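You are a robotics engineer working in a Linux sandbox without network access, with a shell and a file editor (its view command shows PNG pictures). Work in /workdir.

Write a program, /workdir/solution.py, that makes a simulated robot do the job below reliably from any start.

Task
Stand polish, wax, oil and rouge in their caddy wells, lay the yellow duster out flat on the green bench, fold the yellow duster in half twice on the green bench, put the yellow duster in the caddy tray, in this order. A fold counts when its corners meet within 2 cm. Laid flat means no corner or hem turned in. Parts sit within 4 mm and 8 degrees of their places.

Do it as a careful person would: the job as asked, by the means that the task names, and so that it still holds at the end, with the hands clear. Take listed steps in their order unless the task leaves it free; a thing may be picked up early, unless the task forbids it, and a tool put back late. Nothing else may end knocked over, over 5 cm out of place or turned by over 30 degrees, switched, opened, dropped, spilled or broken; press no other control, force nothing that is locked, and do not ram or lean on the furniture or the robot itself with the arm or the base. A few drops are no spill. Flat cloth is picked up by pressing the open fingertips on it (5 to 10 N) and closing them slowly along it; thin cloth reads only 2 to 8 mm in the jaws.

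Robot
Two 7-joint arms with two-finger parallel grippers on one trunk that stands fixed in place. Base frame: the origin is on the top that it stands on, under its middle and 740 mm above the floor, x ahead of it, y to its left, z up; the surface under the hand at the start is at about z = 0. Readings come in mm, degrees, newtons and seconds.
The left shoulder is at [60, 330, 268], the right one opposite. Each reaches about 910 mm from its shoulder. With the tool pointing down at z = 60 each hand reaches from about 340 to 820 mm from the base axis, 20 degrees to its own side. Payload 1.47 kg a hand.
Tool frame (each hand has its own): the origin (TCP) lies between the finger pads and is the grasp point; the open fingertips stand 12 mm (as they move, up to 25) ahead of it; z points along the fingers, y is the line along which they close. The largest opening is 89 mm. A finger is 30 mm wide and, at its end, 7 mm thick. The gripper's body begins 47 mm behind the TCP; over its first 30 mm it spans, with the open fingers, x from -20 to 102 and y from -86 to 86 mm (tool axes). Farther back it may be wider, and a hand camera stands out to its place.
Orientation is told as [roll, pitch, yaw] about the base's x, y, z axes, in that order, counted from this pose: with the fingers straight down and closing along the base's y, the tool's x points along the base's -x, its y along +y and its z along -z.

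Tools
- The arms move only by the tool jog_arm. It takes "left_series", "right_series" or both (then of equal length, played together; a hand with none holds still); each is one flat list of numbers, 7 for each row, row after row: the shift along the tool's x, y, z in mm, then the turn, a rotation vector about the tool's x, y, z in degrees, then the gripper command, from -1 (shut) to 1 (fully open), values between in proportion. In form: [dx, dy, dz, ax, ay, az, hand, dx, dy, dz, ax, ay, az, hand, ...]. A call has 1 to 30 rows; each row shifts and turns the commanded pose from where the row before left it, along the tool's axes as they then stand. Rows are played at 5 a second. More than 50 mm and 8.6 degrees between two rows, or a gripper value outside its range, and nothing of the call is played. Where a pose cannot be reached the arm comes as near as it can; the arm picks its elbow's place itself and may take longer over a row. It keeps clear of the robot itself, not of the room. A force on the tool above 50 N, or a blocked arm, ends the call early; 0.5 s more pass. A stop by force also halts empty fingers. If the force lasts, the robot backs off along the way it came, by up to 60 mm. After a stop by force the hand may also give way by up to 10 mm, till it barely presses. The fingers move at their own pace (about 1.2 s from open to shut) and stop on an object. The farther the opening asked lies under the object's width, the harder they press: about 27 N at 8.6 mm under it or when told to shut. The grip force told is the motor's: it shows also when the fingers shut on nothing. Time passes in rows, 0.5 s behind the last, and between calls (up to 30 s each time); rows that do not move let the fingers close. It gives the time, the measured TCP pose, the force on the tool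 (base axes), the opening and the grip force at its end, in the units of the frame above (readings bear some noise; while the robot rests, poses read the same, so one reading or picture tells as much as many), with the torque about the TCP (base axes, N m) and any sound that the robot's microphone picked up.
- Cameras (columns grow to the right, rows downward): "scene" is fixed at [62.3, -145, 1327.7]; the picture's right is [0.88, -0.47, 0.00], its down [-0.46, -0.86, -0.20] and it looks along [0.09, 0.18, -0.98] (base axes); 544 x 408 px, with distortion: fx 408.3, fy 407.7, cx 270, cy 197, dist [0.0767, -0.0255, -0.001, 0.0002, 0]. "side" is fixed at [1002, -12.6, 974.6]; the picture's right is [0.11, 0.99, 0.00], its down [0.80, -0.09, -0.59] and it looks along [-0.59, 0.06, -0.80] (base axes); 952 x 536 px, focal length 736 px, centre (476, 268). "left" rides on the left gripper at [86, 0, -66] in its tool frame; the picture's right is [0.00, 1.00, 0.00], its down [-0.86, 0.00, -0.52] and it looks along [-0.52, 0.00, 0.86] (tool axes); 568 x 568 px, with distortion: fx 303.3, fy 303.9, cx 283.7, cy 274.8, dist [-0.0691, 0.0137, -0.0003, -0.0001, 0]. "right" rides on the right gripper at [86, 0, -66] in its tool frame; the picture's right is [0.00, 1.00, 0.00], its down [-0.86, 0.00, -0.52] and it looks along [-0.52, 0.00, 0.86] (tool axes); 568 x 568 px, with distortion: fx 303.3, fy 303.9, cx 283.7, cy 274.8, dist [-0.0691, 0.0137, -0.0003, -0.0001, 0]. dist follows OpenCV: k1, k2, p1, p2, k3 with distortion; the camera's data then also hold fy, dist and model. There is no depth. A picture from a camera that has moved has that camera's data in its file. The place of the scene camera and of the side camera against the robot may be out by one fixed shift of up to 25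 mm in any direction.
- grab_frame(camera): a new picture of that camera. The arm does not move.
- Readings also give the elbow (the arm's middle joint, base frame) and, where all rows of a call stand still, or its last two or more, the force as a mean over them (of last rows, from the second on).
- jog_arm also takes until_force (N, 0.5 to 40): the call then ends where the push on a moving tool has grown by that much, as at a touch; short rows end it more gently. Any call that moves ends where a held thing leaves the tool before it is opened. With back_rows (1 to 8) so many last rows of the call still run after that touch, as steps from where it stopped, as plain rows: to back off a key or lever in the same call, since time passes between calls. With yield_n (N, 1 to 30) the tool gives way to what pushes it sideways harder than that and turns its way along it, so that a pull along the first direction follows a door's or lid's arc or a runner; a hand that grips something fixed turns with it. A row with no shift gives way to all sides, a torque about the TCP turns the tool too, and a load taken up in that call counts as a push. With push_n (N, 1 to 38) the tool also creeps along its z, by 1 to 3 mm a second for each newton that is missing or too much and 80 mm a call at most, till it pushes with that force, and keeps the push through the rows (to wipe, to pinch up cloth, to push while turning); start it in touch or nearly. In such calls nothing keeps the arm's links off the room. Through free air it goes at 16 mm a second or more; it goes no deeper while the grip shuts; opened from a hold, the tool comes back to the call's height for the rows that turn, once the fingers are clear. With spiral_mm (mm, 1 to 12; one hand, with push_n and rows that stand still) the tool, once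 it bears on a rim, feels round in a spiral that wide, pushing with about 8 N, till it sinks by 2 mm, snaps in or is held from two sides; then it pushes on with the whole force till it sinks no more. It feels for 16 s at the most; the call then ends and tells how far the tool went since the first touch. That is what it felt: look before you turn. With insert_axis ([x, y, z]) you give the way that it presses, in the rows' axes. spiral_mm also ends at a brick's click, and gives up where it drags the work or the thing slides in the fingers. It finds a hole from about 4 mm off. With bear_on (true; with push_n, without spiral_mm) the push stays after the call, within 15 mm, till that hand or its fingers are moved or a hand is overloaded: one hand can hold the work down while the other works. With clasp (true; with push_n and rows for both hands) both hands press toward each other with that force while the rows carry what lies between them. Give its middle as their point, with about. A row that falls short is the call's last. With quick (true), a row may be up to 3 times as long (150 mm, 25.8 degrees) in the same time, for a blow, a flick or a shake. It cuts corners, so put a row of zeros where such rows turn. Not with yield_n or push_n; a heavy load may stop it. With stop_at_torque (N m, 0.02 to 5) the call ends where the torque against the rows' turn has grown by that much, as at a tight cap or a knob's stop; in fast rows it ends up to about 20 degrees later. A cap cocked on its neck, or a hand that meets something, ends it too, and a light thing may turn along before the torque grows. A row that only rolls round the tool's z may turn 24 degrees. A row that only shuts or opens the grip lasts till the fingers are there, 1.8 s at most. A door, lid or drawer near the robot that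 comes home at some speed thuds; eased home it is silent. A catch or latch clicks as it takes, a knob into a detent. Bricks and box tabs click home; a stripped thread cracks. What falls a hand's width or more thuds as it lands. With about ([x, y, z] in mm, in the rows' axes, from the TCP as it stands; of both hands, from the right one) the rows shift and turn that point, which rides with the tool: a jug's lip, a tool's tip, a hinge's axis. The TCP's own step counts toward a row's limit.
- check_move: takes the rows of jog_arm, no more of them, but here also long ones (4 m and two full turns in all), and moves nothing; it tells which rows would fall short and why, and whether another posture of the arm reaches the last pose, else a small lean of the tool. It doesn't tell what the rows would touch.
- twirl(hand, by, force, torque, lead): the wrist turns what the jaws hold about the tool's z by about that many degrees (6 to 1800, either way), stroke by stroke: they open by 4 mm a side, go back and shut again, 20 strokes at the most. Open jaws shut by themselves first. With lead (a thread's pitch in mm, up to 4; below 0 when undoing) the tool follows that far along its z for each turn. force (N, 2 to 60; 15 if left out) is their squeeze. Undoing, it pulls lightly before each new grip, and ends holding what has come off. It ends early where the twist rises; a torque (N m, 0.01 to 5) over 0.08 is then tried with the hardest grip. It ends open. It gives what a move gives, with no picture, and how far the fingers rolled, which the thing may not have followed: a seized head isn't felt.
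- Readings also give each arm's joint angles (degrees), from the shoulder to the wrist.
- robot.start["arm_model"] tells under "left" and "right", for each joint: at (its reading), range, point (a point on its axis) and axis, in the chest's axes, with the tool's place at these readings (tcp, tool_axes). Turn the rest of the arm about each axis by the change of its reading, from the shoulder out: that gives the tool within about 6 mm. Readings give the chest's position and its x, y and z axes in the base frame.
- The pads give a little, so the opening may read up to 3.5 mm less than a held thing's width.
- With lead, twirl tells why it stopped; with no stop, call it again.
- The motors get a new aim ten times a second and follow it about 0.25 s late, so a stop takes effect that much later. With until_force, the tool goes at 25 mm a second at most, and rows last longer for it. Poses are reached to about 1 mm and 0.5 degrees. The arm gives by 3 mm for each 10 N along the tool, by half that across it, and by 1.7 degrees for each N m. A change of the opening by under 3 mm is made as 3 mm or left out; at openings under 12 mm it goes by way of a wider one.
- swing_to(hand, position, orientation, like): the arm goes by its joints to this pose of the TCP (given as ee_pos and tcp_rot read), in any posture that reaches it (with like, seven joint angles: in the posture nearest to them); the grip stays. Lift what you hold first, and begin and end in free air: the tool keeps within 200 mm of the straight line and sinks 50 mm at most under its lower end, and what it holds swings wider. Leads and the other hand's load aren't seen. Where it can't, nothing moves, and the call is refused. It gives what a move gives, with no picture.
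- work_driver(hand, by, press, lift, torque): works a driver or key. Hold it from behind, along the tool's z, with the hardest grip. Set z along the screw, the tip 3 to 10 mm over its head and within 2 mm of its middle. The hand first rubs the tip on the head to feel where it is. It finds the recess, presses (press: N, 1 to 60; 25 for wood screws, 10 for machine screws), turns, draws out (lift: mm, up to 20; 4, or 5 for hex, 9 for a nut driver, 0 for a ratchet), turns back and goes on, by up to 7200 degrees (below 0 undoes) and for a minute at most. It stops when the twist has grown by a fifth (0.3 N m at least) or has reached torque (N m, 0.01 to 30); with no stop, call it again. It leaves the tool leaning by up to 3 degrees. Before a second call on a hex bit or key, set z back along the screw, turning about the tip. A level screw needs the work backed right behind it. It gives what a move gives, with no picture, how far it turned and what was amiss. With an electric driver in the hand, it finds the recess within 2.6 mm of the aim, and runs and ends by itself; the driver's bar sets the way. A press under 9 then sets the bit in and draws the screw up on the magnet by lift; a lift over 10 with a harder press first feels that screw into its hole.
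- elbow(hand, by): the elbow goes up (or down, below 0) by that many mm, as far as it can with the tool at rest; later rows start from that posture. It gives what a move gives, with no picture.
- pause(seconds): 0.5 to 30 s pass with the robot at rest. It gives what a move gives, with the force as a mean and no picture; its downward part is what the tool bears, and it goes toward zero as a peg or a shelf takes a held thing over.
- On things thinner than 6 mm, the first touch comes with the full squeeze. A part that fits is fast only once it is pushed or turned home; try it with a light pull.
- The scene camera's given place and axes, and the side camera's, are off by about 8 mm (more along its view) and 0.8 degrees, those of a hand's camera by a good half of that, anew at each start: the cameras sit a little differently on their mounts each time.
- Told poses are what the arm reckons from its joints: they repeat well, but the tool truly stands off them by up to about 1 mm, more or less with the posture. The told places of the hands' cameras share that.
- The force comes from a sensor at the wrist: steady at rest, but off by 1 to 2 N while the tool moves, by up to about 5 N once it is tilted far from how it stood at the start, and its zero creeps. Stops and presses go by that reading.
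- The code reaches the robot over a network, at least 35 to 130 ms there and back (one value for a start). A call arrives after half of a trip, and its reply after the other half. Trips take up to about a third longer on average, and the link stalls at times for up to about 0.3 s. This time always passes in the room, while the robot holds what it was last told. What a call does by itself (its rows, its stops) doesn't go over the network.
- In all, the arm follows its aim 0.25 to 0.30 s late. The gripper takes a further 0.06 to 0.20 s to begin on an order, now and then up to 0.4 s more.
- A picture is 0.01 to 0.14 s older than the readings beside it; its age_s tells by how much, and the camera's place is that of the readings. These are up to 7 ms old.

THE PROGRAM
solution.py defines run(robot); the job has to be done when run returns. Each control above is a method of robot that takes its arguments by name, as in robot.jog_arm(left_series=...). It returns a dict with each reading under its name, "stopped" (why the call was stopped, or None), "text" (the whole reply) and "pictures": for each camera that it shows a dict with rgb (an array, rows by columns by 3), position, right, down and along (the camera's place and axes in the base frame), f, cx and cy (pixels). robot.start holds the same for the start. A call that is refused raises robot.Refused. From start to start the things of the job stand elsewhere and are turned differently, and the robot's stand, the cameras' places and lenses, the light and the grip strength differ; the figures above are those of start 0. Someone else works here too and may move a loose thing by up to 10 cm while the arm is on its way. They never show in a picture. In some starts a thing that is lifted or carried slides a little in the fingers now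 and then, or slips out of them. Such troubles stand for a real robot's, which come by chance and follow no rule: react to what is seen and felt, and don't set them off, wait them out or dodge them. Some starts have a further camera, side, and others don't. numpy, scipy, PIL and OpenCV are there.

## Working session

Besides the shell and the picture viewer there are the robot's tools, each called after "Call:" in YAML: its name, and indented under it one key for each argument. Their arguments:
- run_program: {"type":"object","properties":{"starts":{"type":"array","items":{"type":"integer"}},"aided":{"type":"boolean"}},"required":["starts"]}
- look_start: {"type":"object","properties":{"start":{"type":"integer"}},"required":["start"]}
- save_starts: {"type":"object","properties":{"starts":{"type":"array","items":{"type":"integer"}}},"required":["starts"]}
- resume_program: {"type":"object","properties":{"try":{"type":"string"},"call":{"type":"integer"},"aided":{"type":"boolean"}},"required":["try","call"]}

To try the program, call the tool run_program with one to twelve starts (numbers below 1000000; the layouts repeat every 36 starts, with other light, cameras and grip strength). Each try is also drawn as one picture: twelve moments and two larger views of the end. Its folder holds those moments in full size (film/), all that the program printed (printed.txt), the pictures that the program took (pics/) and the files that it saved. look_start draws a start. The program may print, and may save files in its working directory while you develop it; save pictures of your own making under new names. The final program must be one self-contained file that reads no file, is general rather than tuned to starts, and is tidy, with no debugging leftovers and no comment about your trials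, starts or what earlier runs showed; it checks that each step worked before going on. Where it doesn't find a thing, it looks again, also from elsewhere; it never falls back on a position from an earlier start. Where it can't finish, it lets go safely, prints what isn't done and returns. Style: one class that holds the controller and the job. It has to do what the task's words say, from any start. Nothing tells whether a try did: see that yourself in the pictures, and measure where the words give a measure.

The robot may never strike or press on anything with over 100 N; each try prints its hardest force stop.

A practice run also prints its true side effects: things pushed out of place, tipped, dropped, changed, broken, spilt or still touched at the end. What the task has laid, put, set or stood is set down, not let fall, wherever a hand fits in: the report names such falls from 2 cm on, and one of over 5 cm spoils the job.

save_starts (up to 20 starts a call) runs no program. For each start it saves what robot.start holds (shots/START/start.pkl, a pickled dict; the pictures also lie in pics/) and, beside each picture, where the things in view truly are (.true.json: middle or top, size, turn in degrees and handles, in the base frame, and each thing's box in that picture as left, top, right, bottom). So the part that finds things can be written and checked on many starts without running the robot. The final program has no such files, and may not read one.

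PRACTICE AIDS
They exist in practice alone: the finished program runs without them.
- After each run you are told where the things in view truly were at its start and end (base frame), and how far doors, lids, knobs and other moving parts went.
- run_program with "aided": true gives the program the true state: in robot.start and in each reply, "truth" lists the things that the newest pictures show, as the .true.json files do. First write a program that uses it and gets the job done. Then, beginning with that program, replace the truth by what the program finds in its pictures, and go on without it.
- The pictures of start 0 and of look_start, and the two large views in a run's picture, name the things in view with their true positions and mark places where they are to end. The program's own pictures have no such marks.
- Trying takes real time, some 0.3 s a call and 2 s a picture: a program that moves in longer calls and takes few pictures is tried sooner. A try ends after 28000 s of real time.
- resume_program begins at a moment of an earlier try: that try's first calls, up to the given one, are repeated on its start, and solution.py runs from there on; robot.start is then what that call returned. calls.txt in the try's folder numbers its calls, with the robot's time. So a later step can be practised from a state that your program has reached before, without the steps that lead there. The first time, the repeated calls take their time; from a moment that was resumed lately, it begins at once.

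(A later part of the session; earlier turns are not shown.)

```bash
cd /workdir; cat src/c_vision.py src/c2_parts.py
```

```text
    # ---------------------------------------------------------------- pictures

    def picture(self):
        view = self.call("grab_frame", camera="left")["pictures"]["left"]
        return self.develop(dict(view, opening=self.opening("left")))

    def develop(self, view):
        image = cv2.GaussianBlur(view["rgb"].astype(np.float32), (0, 0), 0.7)
        if self.balance is None:
            upper = image[:FINGER_ROW].reshape(-1, 3)
            bench = upper[(upper[:, 1] > 1.12 * upper[:, 0]) & (upper[:, 1] > 0.97 * upper[:, 2])]
            self.balance = (BENCH_COLOUR / np.median(bench, 0)).astype(np.float32)
        image *= self.balance
        return dict(view, image=image, **{f"paint {k}": share for k, share in enumerate(self.paints(image[:FINGER_ROW]))})

    def camera(self, view, mount=None):
        mount = self.mount if mount is None else mount
        axes = np.column_stack([view["right"], view["down"], view["along"]])
        return view["position"] + axes @ mount[:3], axes @ rot(mount[3:])

    def project(self, view, points, mount=None):
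        eye, axes = self.camera(view, mount)
        local = (points - eye) @ axes
        x, y = (np.clip(local[..., k] / np.maximum(local[..., 2], 1), -1.6, 1.6) for k in (0, 1))
        k1, k2, p1, p2, k3 = view.get("dist", [0] * 5)
        r = x * x + y * y
        gain = 1 + r * (k1 + r * (k2 + r * k3))
        column = view["f"] * (x * gain + 2 * p1 * x * y + p2 * (r + 2 * x * x)) + view["cx"]
        row = view.get("fy", view["f"]) * (y * gain + p1 * (r + 2 * y * y) + 2 * p2 * x * y) + view["cy"]
        return np.stack([column, row], -1)

    @staticmethod
    def sample(image, pixels):
        pixels = pixels.astype(np.float32)
        return cv2.remap(image, pixels[..., 0], pixels[..., 1], cv2.INTER_LINEAR)

    @staticmethod
    def in_sight(view, pixels):
        """Which pixels lie in the picture and off the fingers."""
        rows, columns = view["image"].shape[:2]
        between = (np.abs(pixels[:, 0] - view["cx"]) < 1.4 * view["opening"] + 25) & (pixels[:, 1] < rows - 45)
        return np.all(pixels > 5, 1) & (pixels[:, 0] < columns - 6) & ((pixels[:, 1] < FINGER_ROW) | between)

    def colours_at(self, view, places, height, layer="image"):
        points = np.concatenate([places, np.full(places.shape[:-1] + (1,), height)], -1)
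        return self.sample(view[layer], self.project(view, points))

    def plan_view(self, view, xs, ys, height, layer="image"):
        """The picture laid onto a level plane; rows follow xs and columns ys."""
        return self.colours_at(view, np.stack(np.meshgrid(xs, ys, indexing="ij"), -1), height, layer)

    # ---------------------------------------------------------------- seeing the duster

    @staticmethod
    def yellowness(colours):
        red, green, blue = np.moveaxis(colours, -1, 0)
        return (np.minimum(red, 1.1 * green) - blue - 1.2 * np.maximum(red - 1.3 * green, 0)) / (colours.max(-1) + 12)

    def outline(self, view, height=1.5):
        """The duster's outline, anticlockwise in steps of 2 mm, or None."""
        xs, ys = np.arange(*MAP_X), np.arange(*MAP_Y)
        yellow = self.yellowness(self.plan_view(view, xs, ys, height))
        if np.sum(yellow > 0.45) < 2000:
            return None
        level = np.median(yellow[yellow > 0.45])
        core = cv2.morphologyEx((yellow > 0.8 * level).astype(np.uint8), cv2.MORPH_OPEN, np.ones((5, 5), np.uint8))
        near = cv2.dilate(core, np.ones((21, 21), np.uint8)) > 0
        ground = np.median(np.r_[yellow[near & (core == 0)], 0])
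        mask = (near & (yellow > (level + max(ground, 0.07)) / 2)).astype(np.uint8)
        mask = cv2.morphologyEx(mask, cv2.MORPH_OPEN, np.ones((3, 3), np.uint8))
        mask = cv2.morphologyEx(mask, cv2.MORPH_CLOSE, np.ones((5, 5), np.uint8))
        contours = cv2.findContours(mask, cv2.RETR_EXTERNAL, cv2.CHAIN_APPROX_NONE)[0]
        if not contours or max(map(cv2.contourArea, contours)) < 2000:
            return None
        ring = max(contours, key=cv2.contourArea)[:, 0, ::-1] + np.array([xs[0], ys[0]], float)
        if cv2.contourArea(ring.astype(np.float32), True) < 0:
            ring = ring[::-1]
        ring = np.mean([np.roll(ring, shift, 0) for shift in range(-2, 3)], 0)
        run = np.r_[0, np.cumsum(np.linalg.norm(np.roll(ring, -1, 0) - ring, axis=1))]
        return np.column_stack([np.interp(np.arange(0, run[-1], 2.0), run[:-1], ring[:, k]) for k in (0, 1)])

    @staticmethod
    def bends(ring, span):
        """Inner angle at each point of the outline, between the points so many steps away."""
        ahead, behind = np.roll(ring, -span, 0) - ring, np.roll(ring, span, 0) - ring
        return np.degrees(np.arctan2(np.sum(across(ahead) * behind, 1), np.sum(ahead * behind, 1))) % 360

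    def tips(self, view, ring):
        """Where the outline sticks out, each place with the odds that it is a corner lying free."""
        inward = across(unit(np.roll(ring, -2, 0) - np.roll(ring, 2, 0)))
        depths = np.array([-30.0, -7, 3, 8, 14, 20])[:, None]
        light = np.log(self.colours_at(view, ring[:, None] + inward[:, None] * depths, 1.5)[..., 1] + 1)
        near, far = self.bends(ring, 6), self.bends(ring, 16)
        bend, count, found = (near + far) / 2, len(ring), []
        for i in np.flatnonzero(bend < 150):
            if np.argmin(bend[np.arange(i - 10, i + 11) % count]) != 10:
                continue
            hems = light[np.r_[i - 22:i - 4, i + 5:i + 23] % count]
            shadow, ripple = np.clip(hems[:, 0] - hems[:, 1], 0, 0.4).mean(), hems[:, 2:].std()
            doubt = 0.07 * abs(near[i] - 100) + 0.02 * abs(far[i] - 93) + 7 * (shadow + ripple) - 2.4
            edges = [unit(ring[(i + 22 * way) % count] - ring[(i + 3 * way) % count]) for way in (1, -1)]
            found.append(dict(index=i, place=ring[i], edges=edges, odds=1 / (1 + np.exp(doubt))))
        return found

    @staticmethod
    def quadrangle(ring):
        """The four corners, anticlockwise, at which the outline's sides meet, and how far it strays."""
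        box = cv2.boxPoints(cv2.minAreaRect(ring.astype(np.float32))).astype(float)
        marks = np.sort([np.argmin(np.linalg.norm(ring - corner, axis=1)) for corner in box])
        sides = [np.roll(ring, -a, 0)[:(b - a) % len(ring)] for a, b in zip(marks, np.roll(marks, -1))]
        if min(map(len, sides)) < 40:
            return box, np.inf, np.inf
        corners, blunt = [], 0.0
        for before, after in zip(sides[-1:] + sides[:-1], sides):
            parts = before[-34:-6], after[6:34]
            normals = [np.linalg.svd(part - part.mean(0))[2][1] for part in parts]
            if abs(normals[0] @ normals[1]) > 0.7:
                return box, np.inf, np.inf
            corners.append(np.linalg.solve(normals, [n @ part.mean(0) for n, part in zip(normals, parts)]))
            blunt = max(blunt, np.linalg.norm(ring - corners[-1], axis=1).min())
        corners = np.array(corners)
        wavy = max(np.abs((side - a) @ across(unit(b - a))).max()
                   for side, a, b in zip(sides, corners, np.roll(corners, -1, 0)))
        return corners, blunt, wavy

    # ---------------------------------------------------------------- seeing the caddy

    @staticmethod
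    def caddy_edges():
        """Points on the edges of the caddy's top face, and the normals that point onto that face."""
        points, normals = [], []

        def frame(low, high, counts, sense):
            for axis in (0, 1):
                for level, way in ((low[axis], sense), (high[axis], -sense)):
                    for share in (np.arange(counts[axis]) + 0.5) / counts[axis]:
                        point = np.add(low, share * np.subtract(high, low))
                        point[axis] = level
                        points.append(point)
                        normals.append(way * np.eye(2)[axis])

        frame(-CADDY_HALF, CADDY_HALF, (24, 28), 1)
        frame(TRAY - TRAY_HALF, TRAY + TRAY_HALF, (24, 20), -1)
        frame(WELLS["rouge"] - [13, 19], WELLS["rouge"] + [13, 19], (5, 4), -1)
        for name, radius, count in (("polish", 20, 28), ("wax", 25, 32), ("oil", 11, 16)):
            for angle in np.arange(count) * 360 / count:
                points.append(WELLS[name] + radius * toward(angle))
                normals.append(toward(angle))
        return np.array(points), np.array(normals)

    @staticmethod
    def on_caddy(caddy, places, height=CADDY_TOP):
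        level = np.asarray(places, float) @ rot([0, 0, caddy[2]])[:2, :2].T + caddy[:2]
        return np.concatenate([level, np.full(level.shape[:-1] + (1,), height)], -1)

    def seek(self, view, pixels, normals, reach, contrast):
        """The edge on each normal, near where the whole figure fits best within reach.

        contrast rates the colours inside and outside of an edge.
        """
        steps = np.arange(-reach - 1, reach + 1.01, 0.5)
        colours = self.sample(view["image"], pixels[:, None] + steps[None, :, None] * normals[:, None])
        rating, steps = np.maximum(contrast(colours[:, 4:], colours[:, :-4]), 0), steps[2:-2]
        shifts = np.mgrid[-reach:reach + 1, -reach:reach + 1].reshape(2, -1)
        along = normals @ shifts[:, np.hypot(*shifts) <= reach]
        common = along[:, np.argmax(np.take_along_axis(rating, np.rint(2 * (along + reach)).astype(int), 1).sum(0))]
        best = np.clip(np.argmax(rating * np.exp(-((steps - common[:, None]) / (2 + reach / 2)) ** 2), 1), 1, len(steps) - 2)
        before, peak, after = (rating[np.arange(len(best)), best + k] for k in (-1, 0, 1))
        offset = steps[best] + 0.25 * np.clip((before - after) / np.minimum(before - 2 * peak + after, -1e-6), -2, 2)
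        return pixels + offset[:, None] * normals, peak

    @staticmethod
    def settle(misfit, values, weights, prior, spread, scale):
        """Robust Gauss-Newton steps on the values, held to the prior within the spread."""
        for _ in range(3):
            errors = misfit(values)
            slopes = np.column_stack([(misfit(values + 0.05 * e) - errors) / 0.05 for e in np.eye(len(values))])
            trust = weights / (1 + (errors / scale) ** 2) ** 2
            values = values - np.linalg.solve(slopes.T @ (trust[:, None] * slopes) + np.diag(spread ** -2.0),
                                              slopes.T @ (trust * errors) + (values - prior) / spread**2)
        return values, misfit(values)

    def fit_caddy(self, views, caddy, calibrate=False, reaches=(14, 8, 5, 3, 2, 2), turn=30):
        """The caddy's pose, the camera's mount, and the share of its walls' edges in sight that were found."""
        points, normals = self.caddy_edges()
        values = np.r_[caddy, self.mount]
        prior = np.r_[caddy, np.zeros(6) if calibrate else self.mount]
        spread = np.r_[100, 100, turn, [8, 8, 8, 1.2, 1.2, 1.2] if calibrate else [1e-3] * 6]

        def pixels(view, values, shift=0.0):
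            return self.project(view, self.on_caddy(values, points + shift), values[3:])

        def wood(inner, outer):
            warm = inner[..., 0] > 1.15 * inner[..., 2]
            return (inner - outer) @ [1, 0.3, -0.7] / (inner[..., 0].max(1, keepdims=True) + 20) * warm

        def misfit(values):
            return np.concatenate([np.sum((pixels(view, values)[seen] - at) * normal, 1) for view, seen, normal, at, _ in found])

        for reach in reaches:
            found = []
            for view in views:
                here = pixels(view, values)
                normal = across(unit(pixels(view, values, across(normals)) - here))
                normal *= np.sign(np.sum(normal * (pixels(view, values, normals) - here), 1))[:, None]
                seen = self.in_sight(view, here)
                if seen.sum() > 20:
                    found.append((view, seen, normal[seen], *self.seek(view, here[seen], normal[seen], reach, wood)))
            if not found:
                return caddy, self.mount, 0.0
            weights = np.concatenate([ramp(rating, 0, 0.1) ** 2 for *_, rating in found])
            values, errors = self.settle(misfit, values, weights, prior, spread, reach / 2)
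        rims = np.all(np.abs(points - [WELLS["oil"][0], 0]) < [27, CADDY_HALF[1] - 2], 1)
        walls = np.concatenate([~rims[seen] & (at[:, 1] < FINGER_ROW) for _, seen, _, at, _ in found])
        return values[:3], values[3:], np.sum(walls * weights * (np.abs(errors) < 0.4 * reaches[-1])) / max(walls.sum(), 15)

    def find_caddy(self, view):
        """The rough pose of the patch of wood that is most like the caddy in size, or None."""
        xs, ys = np.arange(120, 640, 2), np.arange(-100, 700, 2)
        red, green, blue = np.moveaxis(self.plan_view(view, xs, ys, CADDY_TOP - 8), -1, 0)
        wood = ((red > green) & (red < 1.35 * green) & (blue > 0.56 * green) & (blue < 0.82 * green)).astype(np.uint8)
        wood = cv2.morphologyEx(wood, cv2.MORPH_CLOSE, np.ones((5, 5), np.uint8))
        wood = cv2.morphologyEx(wood, cv2.MORPH_OPEN, np.ones((7, 7), np.uint8))
        for contour in cv2.findContours(wood, cv2.RETR_EXTERNAL, cv2.CHAIN_APPROX_NONE)[0]:
            box = 2 * cv2.boxPoints(cv2.minAreaRect(contour))[:, ::-1] + [xs[0], ys[0]]
            sides = sorted((box[1] - box[0], box[2] - box[1]), key=np.linalg.norm, reverse=True)
            if np.abs(np.linalg.norm(sides, axis=1) - 2 * CADDY_HALF).max() < 45:
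                return np.array([*box.mean(0), (heading(sides[0]) + 90) % 180 - 90])
        return None

    # ---------------------------------------------------------------- seeing the parts

    @staticmethod
    def paints(colours):
        """How well the colours match each paint, from 0 to 1, along a new first axis."""
        red, green, blue = np.moveaxis(colours, -1, 0)
        warm, cool = (red + 2) / (green + 2), (blue + 2) / (green + 2)
        grey = ramp(warm, 0.68, 0.78) * ramp(warm, 1.1, 1.0) * ramp(cool, 1.25, 1.12)
        lush, sheen = 2.2 * green - red - 1.2 * blue, ramp(green, 70, 90) * ramp(warm, 0.84, 0.79) * ramp(cool, 0.92, 0.96) * ramp(cool, 1.2, 1.1)
        return np.array([
            0 * red,
            ramp(cool, 1.05, 1.25) * ramp(warm, 0.9, 0.8),
            ramp(warm, 1.2, 1.5) * ramp(cool, 0.6, 0.72),
            np.max([ramp(lush, 48, 62), ramp(lush / (green + 20), 0.52, 0.62), sheen], 0) * ramp(cool, 0.5, 0.6),
            ramp(warm, 1.17, 1.27) * ramp(cool, 0.66, 0.56),
            grey * ramp(cool, 0.85, 0.93) * ramp(green, 80, 55),
            grey * ramp(cool, 0.7, 0.78) * ramp(green, 50, 70)])

    @staticmethod
    def mesh(name):
        """A part's surface as rings of points from the foot up, and the paint between the rings."""
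        if name == "rouge":
            corners = np.array([[1.5, -1], [1.5, 1], [-1.5, 1], [-1.5, -1]])
            section = np.concatenate([np.linspace(a, b, 6, endpoint=False) for a, b in zip(corners, np.roll(corners, -1, 0))])
        else:
            section = toward(np.arange(0, 360, 12)).T
        rings, paints, last = [(0, 0)], [], (0, 0)
        for height, radius, paint in PARTS[name]["profile"]:
            count = 1 + int(abs(height - last[0]) // 6)
            rings += list(np.linspace(last, (height, radius), count + 1)[1:])
            paints += [paint] * count
            last = height, radius
        return np.array([np.column_stack([radius * section, np.full(len(section), height)]) for height, radius in rings]), np.array(paints)

    def surface(self, name, pose):
        return pose[0] + self.meshes[name][0].reshape(-1, 3) @ pose[1].T

    def borders(self, view, name, pose):
        """Where the part's paints end as the camera sees it: points on the part, pixels, inward normals, paints."""
        rings, paints = self.meshes[name]
        foot, axes = pose
        turned = np.roll(rings, -1, 1)
        quad = np.array([rings[:-1], turned[:-1], turned[1:], rings[1:]])
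        eye = (self.camera(view)[0] - foot) @ axes
        shown = paints[:, None] * (np.sum(np.cross(quad[2] - quad[0], quad[3] - quad[1]) * (eye - quad[0]), -1) > 0)
        beyond = [np.pad(shown, ((1, 0), (0, 0)))[:-1], np.roll(shown, -1, 1), np.pad(shown, ((0, 1), (0, 0)))[1:], np.roll(shown, 1, 1)]
        border = (shown > 0) & (shown != beyond) & np.any(quad != np.roll(quad, -1, 0), -1)
        ends = np.array([quad[border], np.roll(quad, -1, 0)[border]])
        places = foot + ends @ axes.T
        pixels = self.project(view, places)
        local = (places[0, :, :2] - self.caddy[:2]) @ rot([0, 0, self.caddy[2]])[:2, :2]
        sunk = (places[0, :, 2] < CADDY_TOP + 2) & np.all(np.abs(local - [WELLS["oil"][0], 0]) < [26, CADDY_HALF[1]], 1)
        seen = self.in_sight(view, pixels.mean(0)) & ~sunk
        return (ends.mean(0)[seen], pixels.mean(0)[seen], -across(unit(pixels[1] - pixels[0]))[seen],
                np.broadcast_to(shown, border.shape)[border][seen])

    def find_borders(self, views, name, pose, reach):
        """For each view of the part: the view, points on the part, normals, the edges' pixels, paints and weights."""
        def contrast(inner, outer):
            own = [np.take_along_axis(self.paints(colours), paints[None, :, None], 0)[0] for colours in (inner, outer)]
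            step = np.linalg.norm(inner - outer, axis=-1) / (0.25 * np.linalg.norm(inner + outer, axis=-1) + 10)
            return np.minimum(step, 1.5) * ramp(own[0] - own[1], -0.3, 0.3) * ramp(own[0], 0, 0.5)

        found = []
        for view in views:
            points, pixels, normals, paints = self.borders(view, name, pose)
            if len(points) > 10:
                edges, rating = self.seek(view, pixels, normals, reach, contrast)
                found.append((view, points, normals, edges, paints, ramp(rating, 0.03, 0.22)))
        return found

    def match(self, views, name, pose, reach=1):
        """The share of the part's borders that show in the views."""
        shares = [np.average(weights, weights=np.where(paints == WHITE, 0.2, 1))
                  for *_, paints, weights in self.find_borders(views, name, pose, reach)]
        return np.sum(shares) / (len(shares) + 0.3 * (len(views) - len(shares)))

    def fit_part(self, views, name, pose, spread=(20, 20, 8, 14, 14, 20), reaches=(12, 8, 5, 3, 2), frame=np.eye(3)):
        """The pose refined on the views; spread bounds its shift and turn along the frame's axes."""
        pivot = np.array([0, 0, PARTS[name]["keys"][0][1]])

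        def moved(values):
            axes = rot(frame @ values[3:]) @ pose[1]
            return pose[0] + frame @ values[:3] + (pose[1] - axes) @ pivot, axes

        def misfit(values):
            foot, axes = moved(values)
            return np.concatenate([np.sum((self.project(view, foot + points @ axes.T) - edges) * normals, 1)
                                   for view, points, normals, edges, *_ in found])

        values = np.zeros(6)
        for reach in reaches:
            found = self.find_borders(views, name, moved(values), reach)
            if found:
                weights = 0.1 * np.concatenate([weights for *_, weights in found])
                values = self.settle(misfit, values, weights, np.zeros(6), np.array(spread, float), 0.7 + reach / 2)[0]
        return moved(values)

    def key_places(self, views, name, lying):
        """The few places where the paints of the part, standing or lying, show in the views."""
        keys, width = PARTS[name]["keys"], PARTS[name]["width"]
        blur = 6 if name == "rouge" and lying else width / 10
        xs, ys, heights, odds = np.arange(110, 610, 3), np.arange(-330, 620, 3), [], 1
        for paint, along in keys:
            heights.append(width / 2 + 6 if lying else along + 8)
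            seen = sum(np.sqrt(cv2.GaussianBlur(self.plan_view(view, xs, ys, heights[-1], f"paint {paint}"), (0, 0), blur))
                       for view in views)
            span = 1 + 2 * (abs(along - keys[0][1]) // 3) * lying
            odds = odds * cv2.dilate(seen, np.ones((span, span), np.uint8))
        peaks = np.argwhere((odds == cv2.dilate(odds, np.ones((11, 11), np.uint8))) & (odds > 0.25 * odds.max()))
        return [np.array([xs[i], ys[k], heights[0]]) for i, k in sorted(peaks, key=lambda peak: -odds[tuple(peak)])[:4]]

    def find_part(self, views, name):
        """The part's pose as (middle of its foot, axes with z from the foot up), or None."""
        if name == "rouge":
            stances = [[rot([0, 0, yaw]) for yaw in range(0, 180, 20)],
                       [rot([0, 0, yaw]) @ rot([0, 90, 0]) @ rot([0, 0, spin]) for yaw in range(0, 180, 20) for spin in (0, 90)]]
        else:
            stances = [[np.eye(3)], [rot([0, 0, yaw]) @ rot([0, 90, 0]) for yaw in range(0, 360, 24)]]
        fits = []
        for lying in (0, 1):
            seeds = [(place - PARTS[name]["keys"][0][1] * axes[:, 2], axes)
                     for place in self.key_places(views, name, lying) for axes in stances[lying]]
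            for seed in sorted(seeds, key=lambda seed: -self.match(views, name, seed, 5))[:4]:
                pose = self.fit_part(views, name, seed)
                askew = abs(np.degrees(np.arccos(min(pose[1][2, 2], 1))) - 90 * lying)
                afloat = max(abs(self.surface(name, pose)[:, 2].min() - 7) - 10, 0)
                fits.append((self.match(views, name, pose) - 0.003 * askew - 0.008 * afloat, pose))
        self.note("found", name, [(int(100 * fit), pose[0], 100 * pose[1][:, 2]) for fit, pose in sorted(fits, key=lambda fit: -fit[0])[:2]])
        fit, pose = max(fits, key=lambda fit: fit[0], default=(0, None))
        if fit < 0.45:
            return None
        foot, axes = pose
        if axes[2, 2] > np.cos(np.radians(8)):
            foot, axes = self.fit_part(views, name, (foot, rot(-self.split(axes @ DOWN)[0]) @ axes), (20, 20, 8, 0.1, 0.1, 20))
        if name == "rouge" and axes[2, 2] < 0.7 and axes[:2, 2] @ (foot - SHOULDER["left"])[:2] < 0:
            # Its ends are alike: the one farther from the arm counts as the top.
            return foot + PARTS[name]["profile"][-1][0] * axes[:, 2], axes @ rot([180, 0, 0])
        return foot, axes
```

```bash
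cd /workdir; cat src/d_parts.py src/dev.py src/xb.py src/x8.py
```

```text
    # ---------------------------------------------------------------- handling the parts

    def leaning(self, point, axes):
        """The left hand's pose, leant as far as is needed to keep the elbow off the wall and the wrist in reach."""
        point = np.asarray(point, float)
        degree = rot(np.cross(UP, unit((point - SHOULDER["left"]) * [1, 1, 0])))
        for _ in range(40):
            if self.elbow_lean("left", point, axes) > ELBOW_LEAN:
                axes = degree @ axes
            elif self.arm_shape("left", point, axes)[2] > REACH[1] - 8:
                axes = degree.T @ axes
        return point, axes

    def look_from(self, eye, target, yaw):
        point, axes = self.viewpoint(eye, target, yaw)
        self.move({"left": [(self.off_wall("left", point, axes), axes, OPEN)], "right": [self.park("right")]})
        self.straighten("left")
        return self.picture()

    def survey(self, wide=False):
        """Pictures of the bench from three sides, or more; finds the caddy in them."""
        self.mark("survey")
        stands = [([400, -60, 420], [380, 180, 30], 90), ([560, 230, 410], [370, 190, 30], 180), ([400, 420, 420], [390, 200, 30], 270)]
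        if wide:
            stands += [([380, 260, 520], [380, 400, 30], 90), ([380, 120, 480], [380, -60, 30], 270), ([350, 150, 480], [420, 120, 30], 30)]
        views = [self.look_from(*stand) for stand in stands]
        for guess in (self.caddy, *map(self.find_caddy, views)):
            if guess is None:
                continue
            caddy, mount, share = self.fit_caddy(views, guess, calibrate=self.caddy is None)
            self.note("caddy", caddy, mount, 100 * share)
            if share > 0.5:
                if self.caddy is None:
                    near = self.look_from(self.on_caddy(caddy, [20, 0], 250), self.on_caddy(caddy, [-80, 0]), 200)
                    self.mount = mount
                    caddy, self.mount, _ = self.fit_caddy([*views, near], caddy, calibrate=True, reaches=(6, 4, 3, 2, 2))
                    self.note("calibrated", caddy, self.mount)
                self.caddy = caddy
                return views
        if not wide:
            return self.survey(True)
        raise Hitch("the caddy is nowhere to be seen")

    def find_parts(self, wanted):
        """Poses of the parts, looking from more sides unless the wanted ones show at once."""
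        for wide in (False, True):
            views = self.survey(wide)
            poses = {name: self.find_part(views, name) for name in PARTS}
            if all(poses[name] is not None for name in wanted):
                break
        return {name: pose for name, pose in poses.items() if pose is not None}

    def in_well(self, name, pose):
        if pose is None:
            return False
        middle = pose[0] + 35 * pose[1][:, 2] - self.on_caddy(self.caddy, WELLS[name], CADDY_FLOOR + 35)
        return np.linalg.norm(middle[:2]) < 8 and abs(middle[2]) < 11 and abs(pose[1][2, 2]) > 0.95

    def obstacles(self, poses):
        """Points on these parts, on the caddy and on the foot of the left arm."""
        pillar = [[*(SHOULDER["left"][:2] + radius * toward(angle)), height]
                  for angle in range(-120, 121, 10) for radius, height in ((68, 10), (55, 50), (55, 90), (55, 130))]
        return np.concatenate([self.on_caddy(self.caddy, self.caddy_edges()[0]), pillar,
                               *(self.surface(name, pose) for name, pose in poses.items())])

    @staticmethod
    def clearance(point, axes, opening, obstacles):
        """The least gap between the points and the hand, on its way in along its z."""
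        x, y, z = ((obstacles - point) @ axes).T
        y = np.abs(y) - opening / 2
        finger = np.max([np.abs(x) - 15, -y, y - 9 - 0.7 * np.maximum(-z, 0), z - FINGERTIP], 0)
        body = np.max([x - 102, -x - np.where(z < -77, 45, 20), y + opening / 2 - 86, z + 47], 0)
        return np.minimum(finger, body).min()

    def grasp(self, name, pose, spin, pitch):
        """Tool pose and width for a grip, spun about the part's axis and pitched away from it."""
        part, (foot, frame) = PARTS[name], pose
        axes = frame @ rot([0, 0, spin]) @ rot([0, pitch, 0]) @ DOWN
        width = 36 if name == "rouge" and spin % 180 else part["width"]
        point = foot + frame[:, 2] * np.interp(abs(pitch), (0, 45), (part["grip"], max(0.53 * part["profile"][-1][0], 32)))
        lowest = (point + (FINGERTIP + 2) * axes[:, 2])[2] - 13 * abs(axes[2, 0]) - (width / 2 + 20) * abs(axes[2, 1])
        back = max(self.surface(name, pose)[:, 2].min() + 2 - lowest, 0) / max(-axes[2, 2], 0.1)
        return point - back * axes[:, 2], axes, width, back

    def plan_grasp(self, name, poses):
        """Spin and pitch of the best grip: along the part if it can be, else so that it can be stood up."""
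        pose, plans = poses[name], []
        others = self.obstacles({other: at for other, at in poses.items() if other != name})
        if pose[1][2, 2] > 0.75:
            choices = [(spin, pitch) for spin in range(0, 360, 90 if name == "rouge" else 10) for pitch in (0, 20, 35, 50)]
        else:
            level = np.degrees(np.arctan2(pose[1][2, 1], pose[1][2, 0]))
            level = 90 * round(level / 90) if name == "rouge" else level
            choices = [(level + (pitch < 0) * 180, pitch) for pitch in (55, 65, 72, 90, 105, 120, -60, -75, -90, -105, -120)]
        for spin, pitch in choices:
            point, axes, width, back = self.grasp(name, pose, spin, pitch)
            roll = abs(self.roll_at("left", point, axes))
            if roll > 168 or back > 24 or not self.can_reach("left", point, axes):
                continue
            gap = min(self.clearance(point, axes, width + 15, others), 3 + self.clearance(point, axes, 200, self.surface(name, pose)),
                      point[2] - 47 * axes[2, 2] + min(102 * axes[2, 0], -20 * axes[2, 0]) - 9)
            regrips = 0 if pitch == 0 and width == PARTS[name]["width"] else 1 if 0 <= pitch < 80 else 2
            tilt = np.linalg.norm(self.split(axes)[0])
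            cost = 30 * regrips + 8 * max(6 - gap, 0) - min(gap, 20) + 0.02 * roll + 0.3 * max(roll - 130, 0) + 0.1 * tilt + self.rng.uniform(0, 2)
            plans.append((cost, spin, pitch, gap))
        self.note("plans", name, sorted(plans)[:2])
        if not plans or min(plans)[3] < self.rng.uniform(-3, 1):
            if pose[1][2, 2] < 0.75:
                self.nudge(name, pose, others)
            raise Hitch(f"there was no room to grip the {name}")
        return min(plans)[1:3]

    def nudge(self, name, pose, others):
        """Draw a lying part away from what hems it in, with the fingertips astride its top."""
        body, tree = self.surface(name, pose), cKDTree(others[:, :2])
        way = max(toward(np.arange(0, 360, 30)).T, key=lambda way: sum(tree.query(body[:, :2] + far * way)[0].min() for far in (6, 14, 24)))
        point, width = np.r_[(pose[0] + 35 * pose[1][:, 2])[:2], body[:, 2].max() + FINGERTIP], max(PARTS[name]["width"] - 18, 4)
        axes = min((tool(heading(pose[1][:, 2]) + turn) for turn in (0, 180)), key=lambda axes: abs(self.roll_at("left", point, axes)))
        self.note("nudge", name, point, way)
        self.go("left", (*self.leaning([*point[:2], 240], axes), width), self.leaning(point + 12 * UP, axes))
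        self.go("left", (self.pos("left") - 36 * UP,), step=3, until_force=3)
        self.go("left", (self.pos("left") + [*(28 * way), 0],), (None, None, None, 2), step=4, push_n=4)
        self.go("left", (self.pos("left") + 15 * UP,), step=4, yield_n=30)

    def take(self, name, poses):
        """Grip the part; returns how it lies in the hand: its foot in the tool's frame and the pitch."""
        spin, pitch = self.plan_grasp(name, poses)
        point, axes, width, _ = self.grasp(name, poses[name], spin, pitch)
        hover = point - 75 * axes[:, 2]
        self.go("left", (*self.leaning([*hover[:2], 240], axes), OPEN))
        self.straighten("left")
        self.go("left", self.leaning(hover, axes))
        self.mark(name + "_hover")
        view = self.picture()
        tilt = 0.1 if poses[name][1][2, 2] > 0.999 else 3
        pose = self.fit_part([view], name, poses[name], (10, 10, 1.5, tilt, tilt, 10), (16, 10, 6, 4, 3))
        share = self.match([view], name, pose, 3)
        self.note("hover", name, pose[0], 100 * pose[1][:, 2], 100 * share)
        if share < 0.4 or np.linalg.norm(pose[0] - poses[name][0]) > 14:
            raise Hitch(f"the {name} is no longer where it was")
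        point, axes, width, _ = self.grasp(name, pose, spin, pitch)
        sweep = np.array([[[x, side * y, FINGERTIP] for x in range(-18, 19, 4)] for y in width / 2 + np.arange(4, 23, 3) for side in (1, -1)])
        colours = self.sample(view["image"], self.project(view, point + sweep @ axes.T))
        self.note("cloth under fingers", int(np.sum((self.yellowness(colours) > 0.5) & (colours[..., 1] > 65))))
        if np.sum((self.yellowness(colours) > 0.5) & (colours[..., 1] > 65)) > 2 and self.tug_duster(point[:2], poses):
            raise Hitch(f"the duster lay against the {name}")
        self.go("left", (None, None, width + 15, 2), self.leaning(point - 45 * axes[:, 2], axes), step=20)
        if self.go("left", (point, axes), step=5, until_force=6):
            raise Hitch(f"the hand met something on its way to the {name}")
        self.go("left", (None, None, width - 8, 4), (None, None, None, 2))
        self.note("gripped", name, self.opening("left"), self.pos("left"), self.force("left"))
        if not -5 < self.opening("left") - width < 3:
            raise Hitch(f"the {name} is not square in the jaws")
        return (pose[0] - self.pos("left")) @ self.ori("left") * [1, 0, 1], pitch, width

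    def tug_duster(self, place, poses):
        """Pull the duster a little away from this place; False if there is nowhere to take hold of it."""
        self.mark("tug")
        view = self.look_from([max(place[0], 380), place[1] - 20, 420], [*(place - [0, 50]), 0], 180)
        ring = self.outline(view, 8)
        if ring is None or np.linalg.norm(ring - place, axis=1).min() > 60:
            return False
        obstacles = self.obstacles(poses)
        inner = ring + 18 * across(unit(np.roll(ring, -5, 0) - np.roll(ring, 5, 0)))
        for grip in sorted(inner[::6], key=lambda grip: np.linalg.norm(grip - place)):
            point = np.array([*grip, FINGERTIP])
            for yaw in (90, 135, 180, 225):
                if self.can_reach("left", point, tool(yaw)) and self.clearance(point, tool(yaw), BITE, obstacles) > 12:
                    end = np.clip(grip + 110 * unit(unit(grip - place) - [0, 1]), [250, -250], [500, np.inf])
                    self.pinch({"left": (grip, yaw)}, BITE)
                    self.go("left", ([*end, 60],), (None, None, BITE + 10, 3), ([*end, 180],), step=20)
                    return True
        return False

    def check_part(self, view, name, hold):
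        """How the part lies in the hand by now."""
        foot, pitch, width = hold
        if abs(self.opening("left") - width) > 5.5:
            raise Hitch(f"the {name} has left the hand")
        point, axes = self.pos("left"), self.ori("left")
        spin = 0 if width == PARTS[name]["width"] else 90
        start = point + axes @ foot, axes @ DOWN @ rot([0, -pitch, 0]) @ rot([0, 0, spin])
        pose = self.fit_part([view], name, start, (4, 0.7, 8, 0.7, 8, 0.7), (24, 14, 8, 5, 4), axes)
        share, top = self.match([view], name, pose, 4), pose[1][:, 2] @ axes
        seen = (pose[0] - point) @ axes * [1, 0, 1], np.degrees(np.arctan2(top[0], -top[2])), width
        self.note("in hand", name, "was", hold, "seen", seen, 100 * share)
        if share < 0.4:
            return hold
        slid = np.linalg.norm(seen[0] - foot) > 3 or abs(seen[1] - pitch) > 3
        return seen if slid else ((foot + seen[0]) / 2, pitch, width)

    def lift_over(self, name, poses, place, axes):
        """Take what the hand holds to this place, no higher than the way asks for."""
        point, now = self.pos("left"), self.ori("left")
        points = self.obstacles({other: at for other, at in poses.items() if other != name})
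        way = np.linspace(point[:2], place, 40)
        aside = np.linalg.norm(points[:, None, :2] - way, axis=2).min(1)
        reach = np.linalg.norm(self.surface(name, poses[name])[:, :2] - point[:2], axis=1).max()
        hang = point[2] - self.surface(name, poses[name])[:, 2].min()
        tops = points[:, 2] + np.where(aside < reach + 15, hang, np.where(aside < 70, FINGERTIP + 8, 0))
        height = max(CADDY_TOP + hang, tops[aside < 135].max(initial=0), point[2]) + 16
        self.go("left", (point + 14 * UP,), self.leaning([*point[:2], height], now), self.leaning([*place, height], axes), step=25)
        self.straighten("left")

    def release(self, width):
        """Open the jaws and draw the hand off what it has set down."""
        point, axes = self.pos("left"), self.ori("left")
        clear = point - 50 * axes[:, 2]
        self.go("left", (None, None, min(width + 16, OPEN), 4), self.leaning(clear, axes), self.leaning(clear + 45 * UP, axes), step=20)
        yaw = self.split(axes)[1]
        self.go("left", (*self.leaning([max(clear[0], 340), clear[1], 260], tool(yaw)), OPEN))

    def seat(self, name, poses, hold):
        """Stand the part in its well."""
        self.lift_over(name, poses, self.on_caddy(self.caddy, WELLS[name] + [80, 0])[:2], tool(270 + self.caddy[2]))

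        def over_well(height):
            axes = tool(270 + self.caddy[2]) @ rot([0, hold[1], 0])
            return self.on_caddy(self.caddy, WELLS[name], height) - axes @ hold[0], axes

        point, axes = over_well(CADDY_TOP + 17)
        self.go("left", ([*self.pos("left")[:2], point[2]], axes), (point, axes), (None, None, None, 2), step=25)
        self.mark(name + "_held")
        view = self.picture()
        hold = self.check_part(view, name, hold)
        caddy, _, share = self.fit_caddy([view], self.caddy, reaches=(18, 10, 6, 4, 4), turn=0.3)
        self.note("well", self.on_caddy(caddy, WELLS[name]), "was", self.on_caddy(self.caddy, WELLS[name]), 100 * share)
        if share < 0.35:
            raise Hitch("the caddy is no longer where it was")
        self.caddy = caddy
        self.go("left", over_well(CADDY_TOP + 7), step=10)
        self.go("left", over_well(CADDY_FLOOR - 8), step=4, until_force=4)

        def depth():
            return CADDY_TOP - (self.pos("left") + self.ori("left") @ hold[0])[2]

        self.note("down", name, depth(), self.force("left"))
        for spiral in (4, 7):
            if depth() < 20:
                self.go("left", (None, None, None, 3), push_n=8, spiral_mm=spiral)
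                self.note("spiral", name, depth(), self.force("left"))
        if depth() < 12:
            raise Hitch(f"the {name} does not go into its well")
        self.release(hold[2])

    def set_in_tray(self, name, poses, hold):
        """Stand the part in the tray, or lay it there so that the next grip can stand it up."""
        def stance():
            pitch = hold[1]
            axes = tool(self.caddy[2] + (90 if standing or pitch > 0 else 270)) @ rot([0, pitch - (0 if standing else 90 * np.sign(pitch)), 0])
            bottom = self.surface(name, (axes @ hold[0], axes @ DOWN @ rot([0, -pitch, 0]) @ rot([0, 0, spin])))[:, 2].min()
            return np.array([*place, CADDY_FLOOR - bottom]), axes

        standing, spin = -15 < hold[1] < 80, 0 if hold[2] == PARTS[name]["width"] else 90
        others = self.obstacles({other: at for other, at in poses.items() if other != name})
        places = self.on_caddy(self.caddy, TRAY + np.outer([10, 45, -20], [1, 0]) + [0, -45 if standing else 35])[:, :2]
        place = max(places, key=lambda place: min(np.linalg.norm(others[:, :2] - place, axis=1).min(), 55))
        point, axes = stance()
        turn = self.split(axes)[1] - self.split(self.ori("left"))[1]
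        self.lift_over(name, poses, place, rot([0, 0, turn]) @ self.ori("left"))
        self.go("left", (point + 45 * UP, axes), (None, None, None, 2), step=20)
        self.mark(name + "_tray")
        hold = self.check_part(self.picture(), name, hold)
        point, axes = stance()
        self.go("left", (point + 14 * UP, axes), step=15)
        self.go("left", (point - 14 * UP,), step=3, until_force=3)
        self.note("tray", name, self.pos("left") - point, self.force("left"))
        self.release(hold[2])

    def back_off(self):
        """Put down in the tray whatever part the left hand has, and raise the hand."""
        width = self.opening("left")
        if width > self.grip["left"] + 3 and self.pos("left")[2] > 85:
            place = self.on_caddy(self.caddy, TRAY)[:2]
            height = max(self.pos("left")[2], 125)
            self.go("left", self.leaning([*self.pos("left")[:2], height], self.ori("left")), ([*place, height],), step=25)
            self.go("left", ([*place, CADDY_FLOOR + FINGERTIP],), step=4, until_force=3)
        self.release(width if width > self.grip["left"] + 3 else self.grip["left"] - 16)

    def fill_wells(self):
        """Stand the parts in their wells, in order; returns those that are not there in the end."""
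        tries = dict.fromkeys(PARTS, 0)
        while True:
            hopeful = [name for name in PARTS if tries[name] < 12]
            poses = self.poses = self.find_parts(hopeful)
            missing = [name for name in PARTS if not self.in_well(name, poses.get(name))]
            name = next((name for name in missing if name in hopeful), None)
            if name is None:
                return missing
            tries[name] += 1
            if name not in poses:
                tries[name] += 4
                continue
            try:
                hold = self.take(name, poses)
                if hold[1] == 0 and hold[2] == PARTS[name]["width"]:
                    self.seat(name, poses, hold)
                else:
                    self.set_in_tray(name, poses, hold)
            except Hitch as hitch:
                self.note("HITCH", hitch)
                self.persist(self.back_off)



import time, pickle, json
class Dev(CaddyJob):
    def __init__(self, robot):
        super().__init__(robot); self.n = 0; self.t0 = time.time(); self.tag = ""
        for h in HANDS:
            o = self.opening(h); self.grip[h] = OPEN if o > 80 else 0 if o < 15 else o
    def call(self, name, **kw):
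        r = super().call(name, **kw); self.n += 1
        if name == "grab_frame":
            cam = kw["camera"]; d = dict(r["pictures"][cam])
            d.update(tag=self.tag, cam=cam, truth=r.get("truth"), n=self.n, mount=self.mount, caddy=self.caddy, spot=self.spot, now={k: v for k, v in self.now.items() if k.startswith(("left", "right"))})
            d["rgb"] = cv2.imencode(".png", d["rgb"][..., ::-1])[1].tobytes()
            pickle.dump(d, open("p%03d_%s_%s.pkl" % (self.n, cam, self.tag), "wb"))
        elif name != "check_move":
            print(self.n, r["t"], name, r["stopped"], *[(self.now[h + "_ee_pos"], self.now[h + "_joint angles"], self.now[h + "_elbow"], self.now[h + "_opening"], self.now[h + "_wrist_force"]) for h in HANDS], file=open("moves.txt", "a"))
            for h in HANDS:
                if r[h + "_elbow"][0] < -100: self.note("ELBOW", h, r[h + "_elbow"], self.pos(h))
        return r
    def note(self, *a):
        f = lambda x: np.round(x, 1).tolist() if isinstance(x, (np.ndarray, float, np.floating)) else [f(y) for y in x] if isinstance(x, (list, tuple)) else {k: f(v) for k, v in x.items()} if isinstance(x, dict) else x
        print("[%d %.0fs %.0fr]" % (self.n, self.now["t"], time.time() - self.t0), *[f(x) for x in a], file=open("log.txt", "a"))
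    def mark(self, tag): self.tag = tag
    def tr(self, name):
        for t in self.now.get("truth") or []:
            if name in t["name"]: return t
    def snap(self, cam, tag):
        self.tag = tag
        try: self.call("grab_frame", camera=cam)
        except Hitch: return
        t = self.tr("duster")
        if t: self.note("snap", tag, np.array(t["own_corners"]).astype(int), t["top_z"], t["lies_open"])
FULL = dict(polish='brass polish bottle', wax='wax tin', oil='small oil bottle', rouge='red rouge bar')
class TimeUp(Exception): pass
class X(Dev):
    limit = 2100
    def mark(self, tag):
        self.tag = tag
        if tag == "look" and time.time() - self.t0 > self.limit: raise TimeUp
    def picture(self):
        v = Dev.picture(self); key = self.tag.split("_")[0]
        if key in FULL:
            t = self.tr(FULL[key])
            if t: self.note("PART", self.tag, t["centre"], t["yaw"], t["tilt"])
        elif key not in ("survey", "obl") and self.tr("duster"):
            t = self.tr("duster"); c = np.array(t["own_corners"])
            self.note("TRUE", self.tag, c.astype(int), t["top_z"], 100 * t["lies_open"], "max", np.linalg.norm(c - c[:, None], axis=2).max())
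        return v
    def check_fold(self, place, folds, floor=0.0):
        tag = self.tag
        if folds == 2:
            self.tag = "obl_" + tag
            try: self.look_from([place[0] - 40, place[1] + 190 * (-1 if floor else 1), 230], [*place, floor], 90 if floor else 270)
            except Hitch as e: self.note("obl", e)
            self.tag = tag
        try: return Dev.check_fold(self, place, folds, floor)
        except Hitch as e:
            t = self.tr("duster"); c = np.array(t["own_corners"]) if t else None
            if folds == 2 and not floor and t and np.linalg.norm(c - c[:, None], axis=2).max() < 45 and hasattr(self, "last"):
                self.note("HITCH", "ignored", e); return self.last
            raise
    def quadrangle(self, ring):
        r = Dev.quadrangle(ring); self.last = r[0]; return r
def run(robot):
    j = X(robot); j.rng = rng = np.random.default_rng(int(robot.start["pictures"]["left"]["rgb"].sum()))
    pick = lambda *a: a[rng.integers(len(a))]
    try: j.note("MISSING", j.persist(j.fill_wells))
    except Hitch as e: j.note("FAILED", e)
    j.measure_bench()
    try:
        while True:
            j.v = dict(f2=pick((50, 19, 16), (46, 24, 16), (50, 19, 4), (50, 10, 16)), st=pick((66, 7, 2), (66, 7, 4), (60, 10, 2)))
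            j.note("VARIANT", j.v); j.rounds = 30
            try:
                ring = j.spread()
                j.note("FLAT")
                j.stow(j.fold_again(j.fold_once(j.quadrangle(ring)[0])))
                j.note("STOWED")
            except Hitch as e:
                j.note("CYCLE HITCH", e)
                try: j.persist(j.let_go)
                except Hitch as e: j.note("FAILED", e); break
    except TimeUp: pass
```

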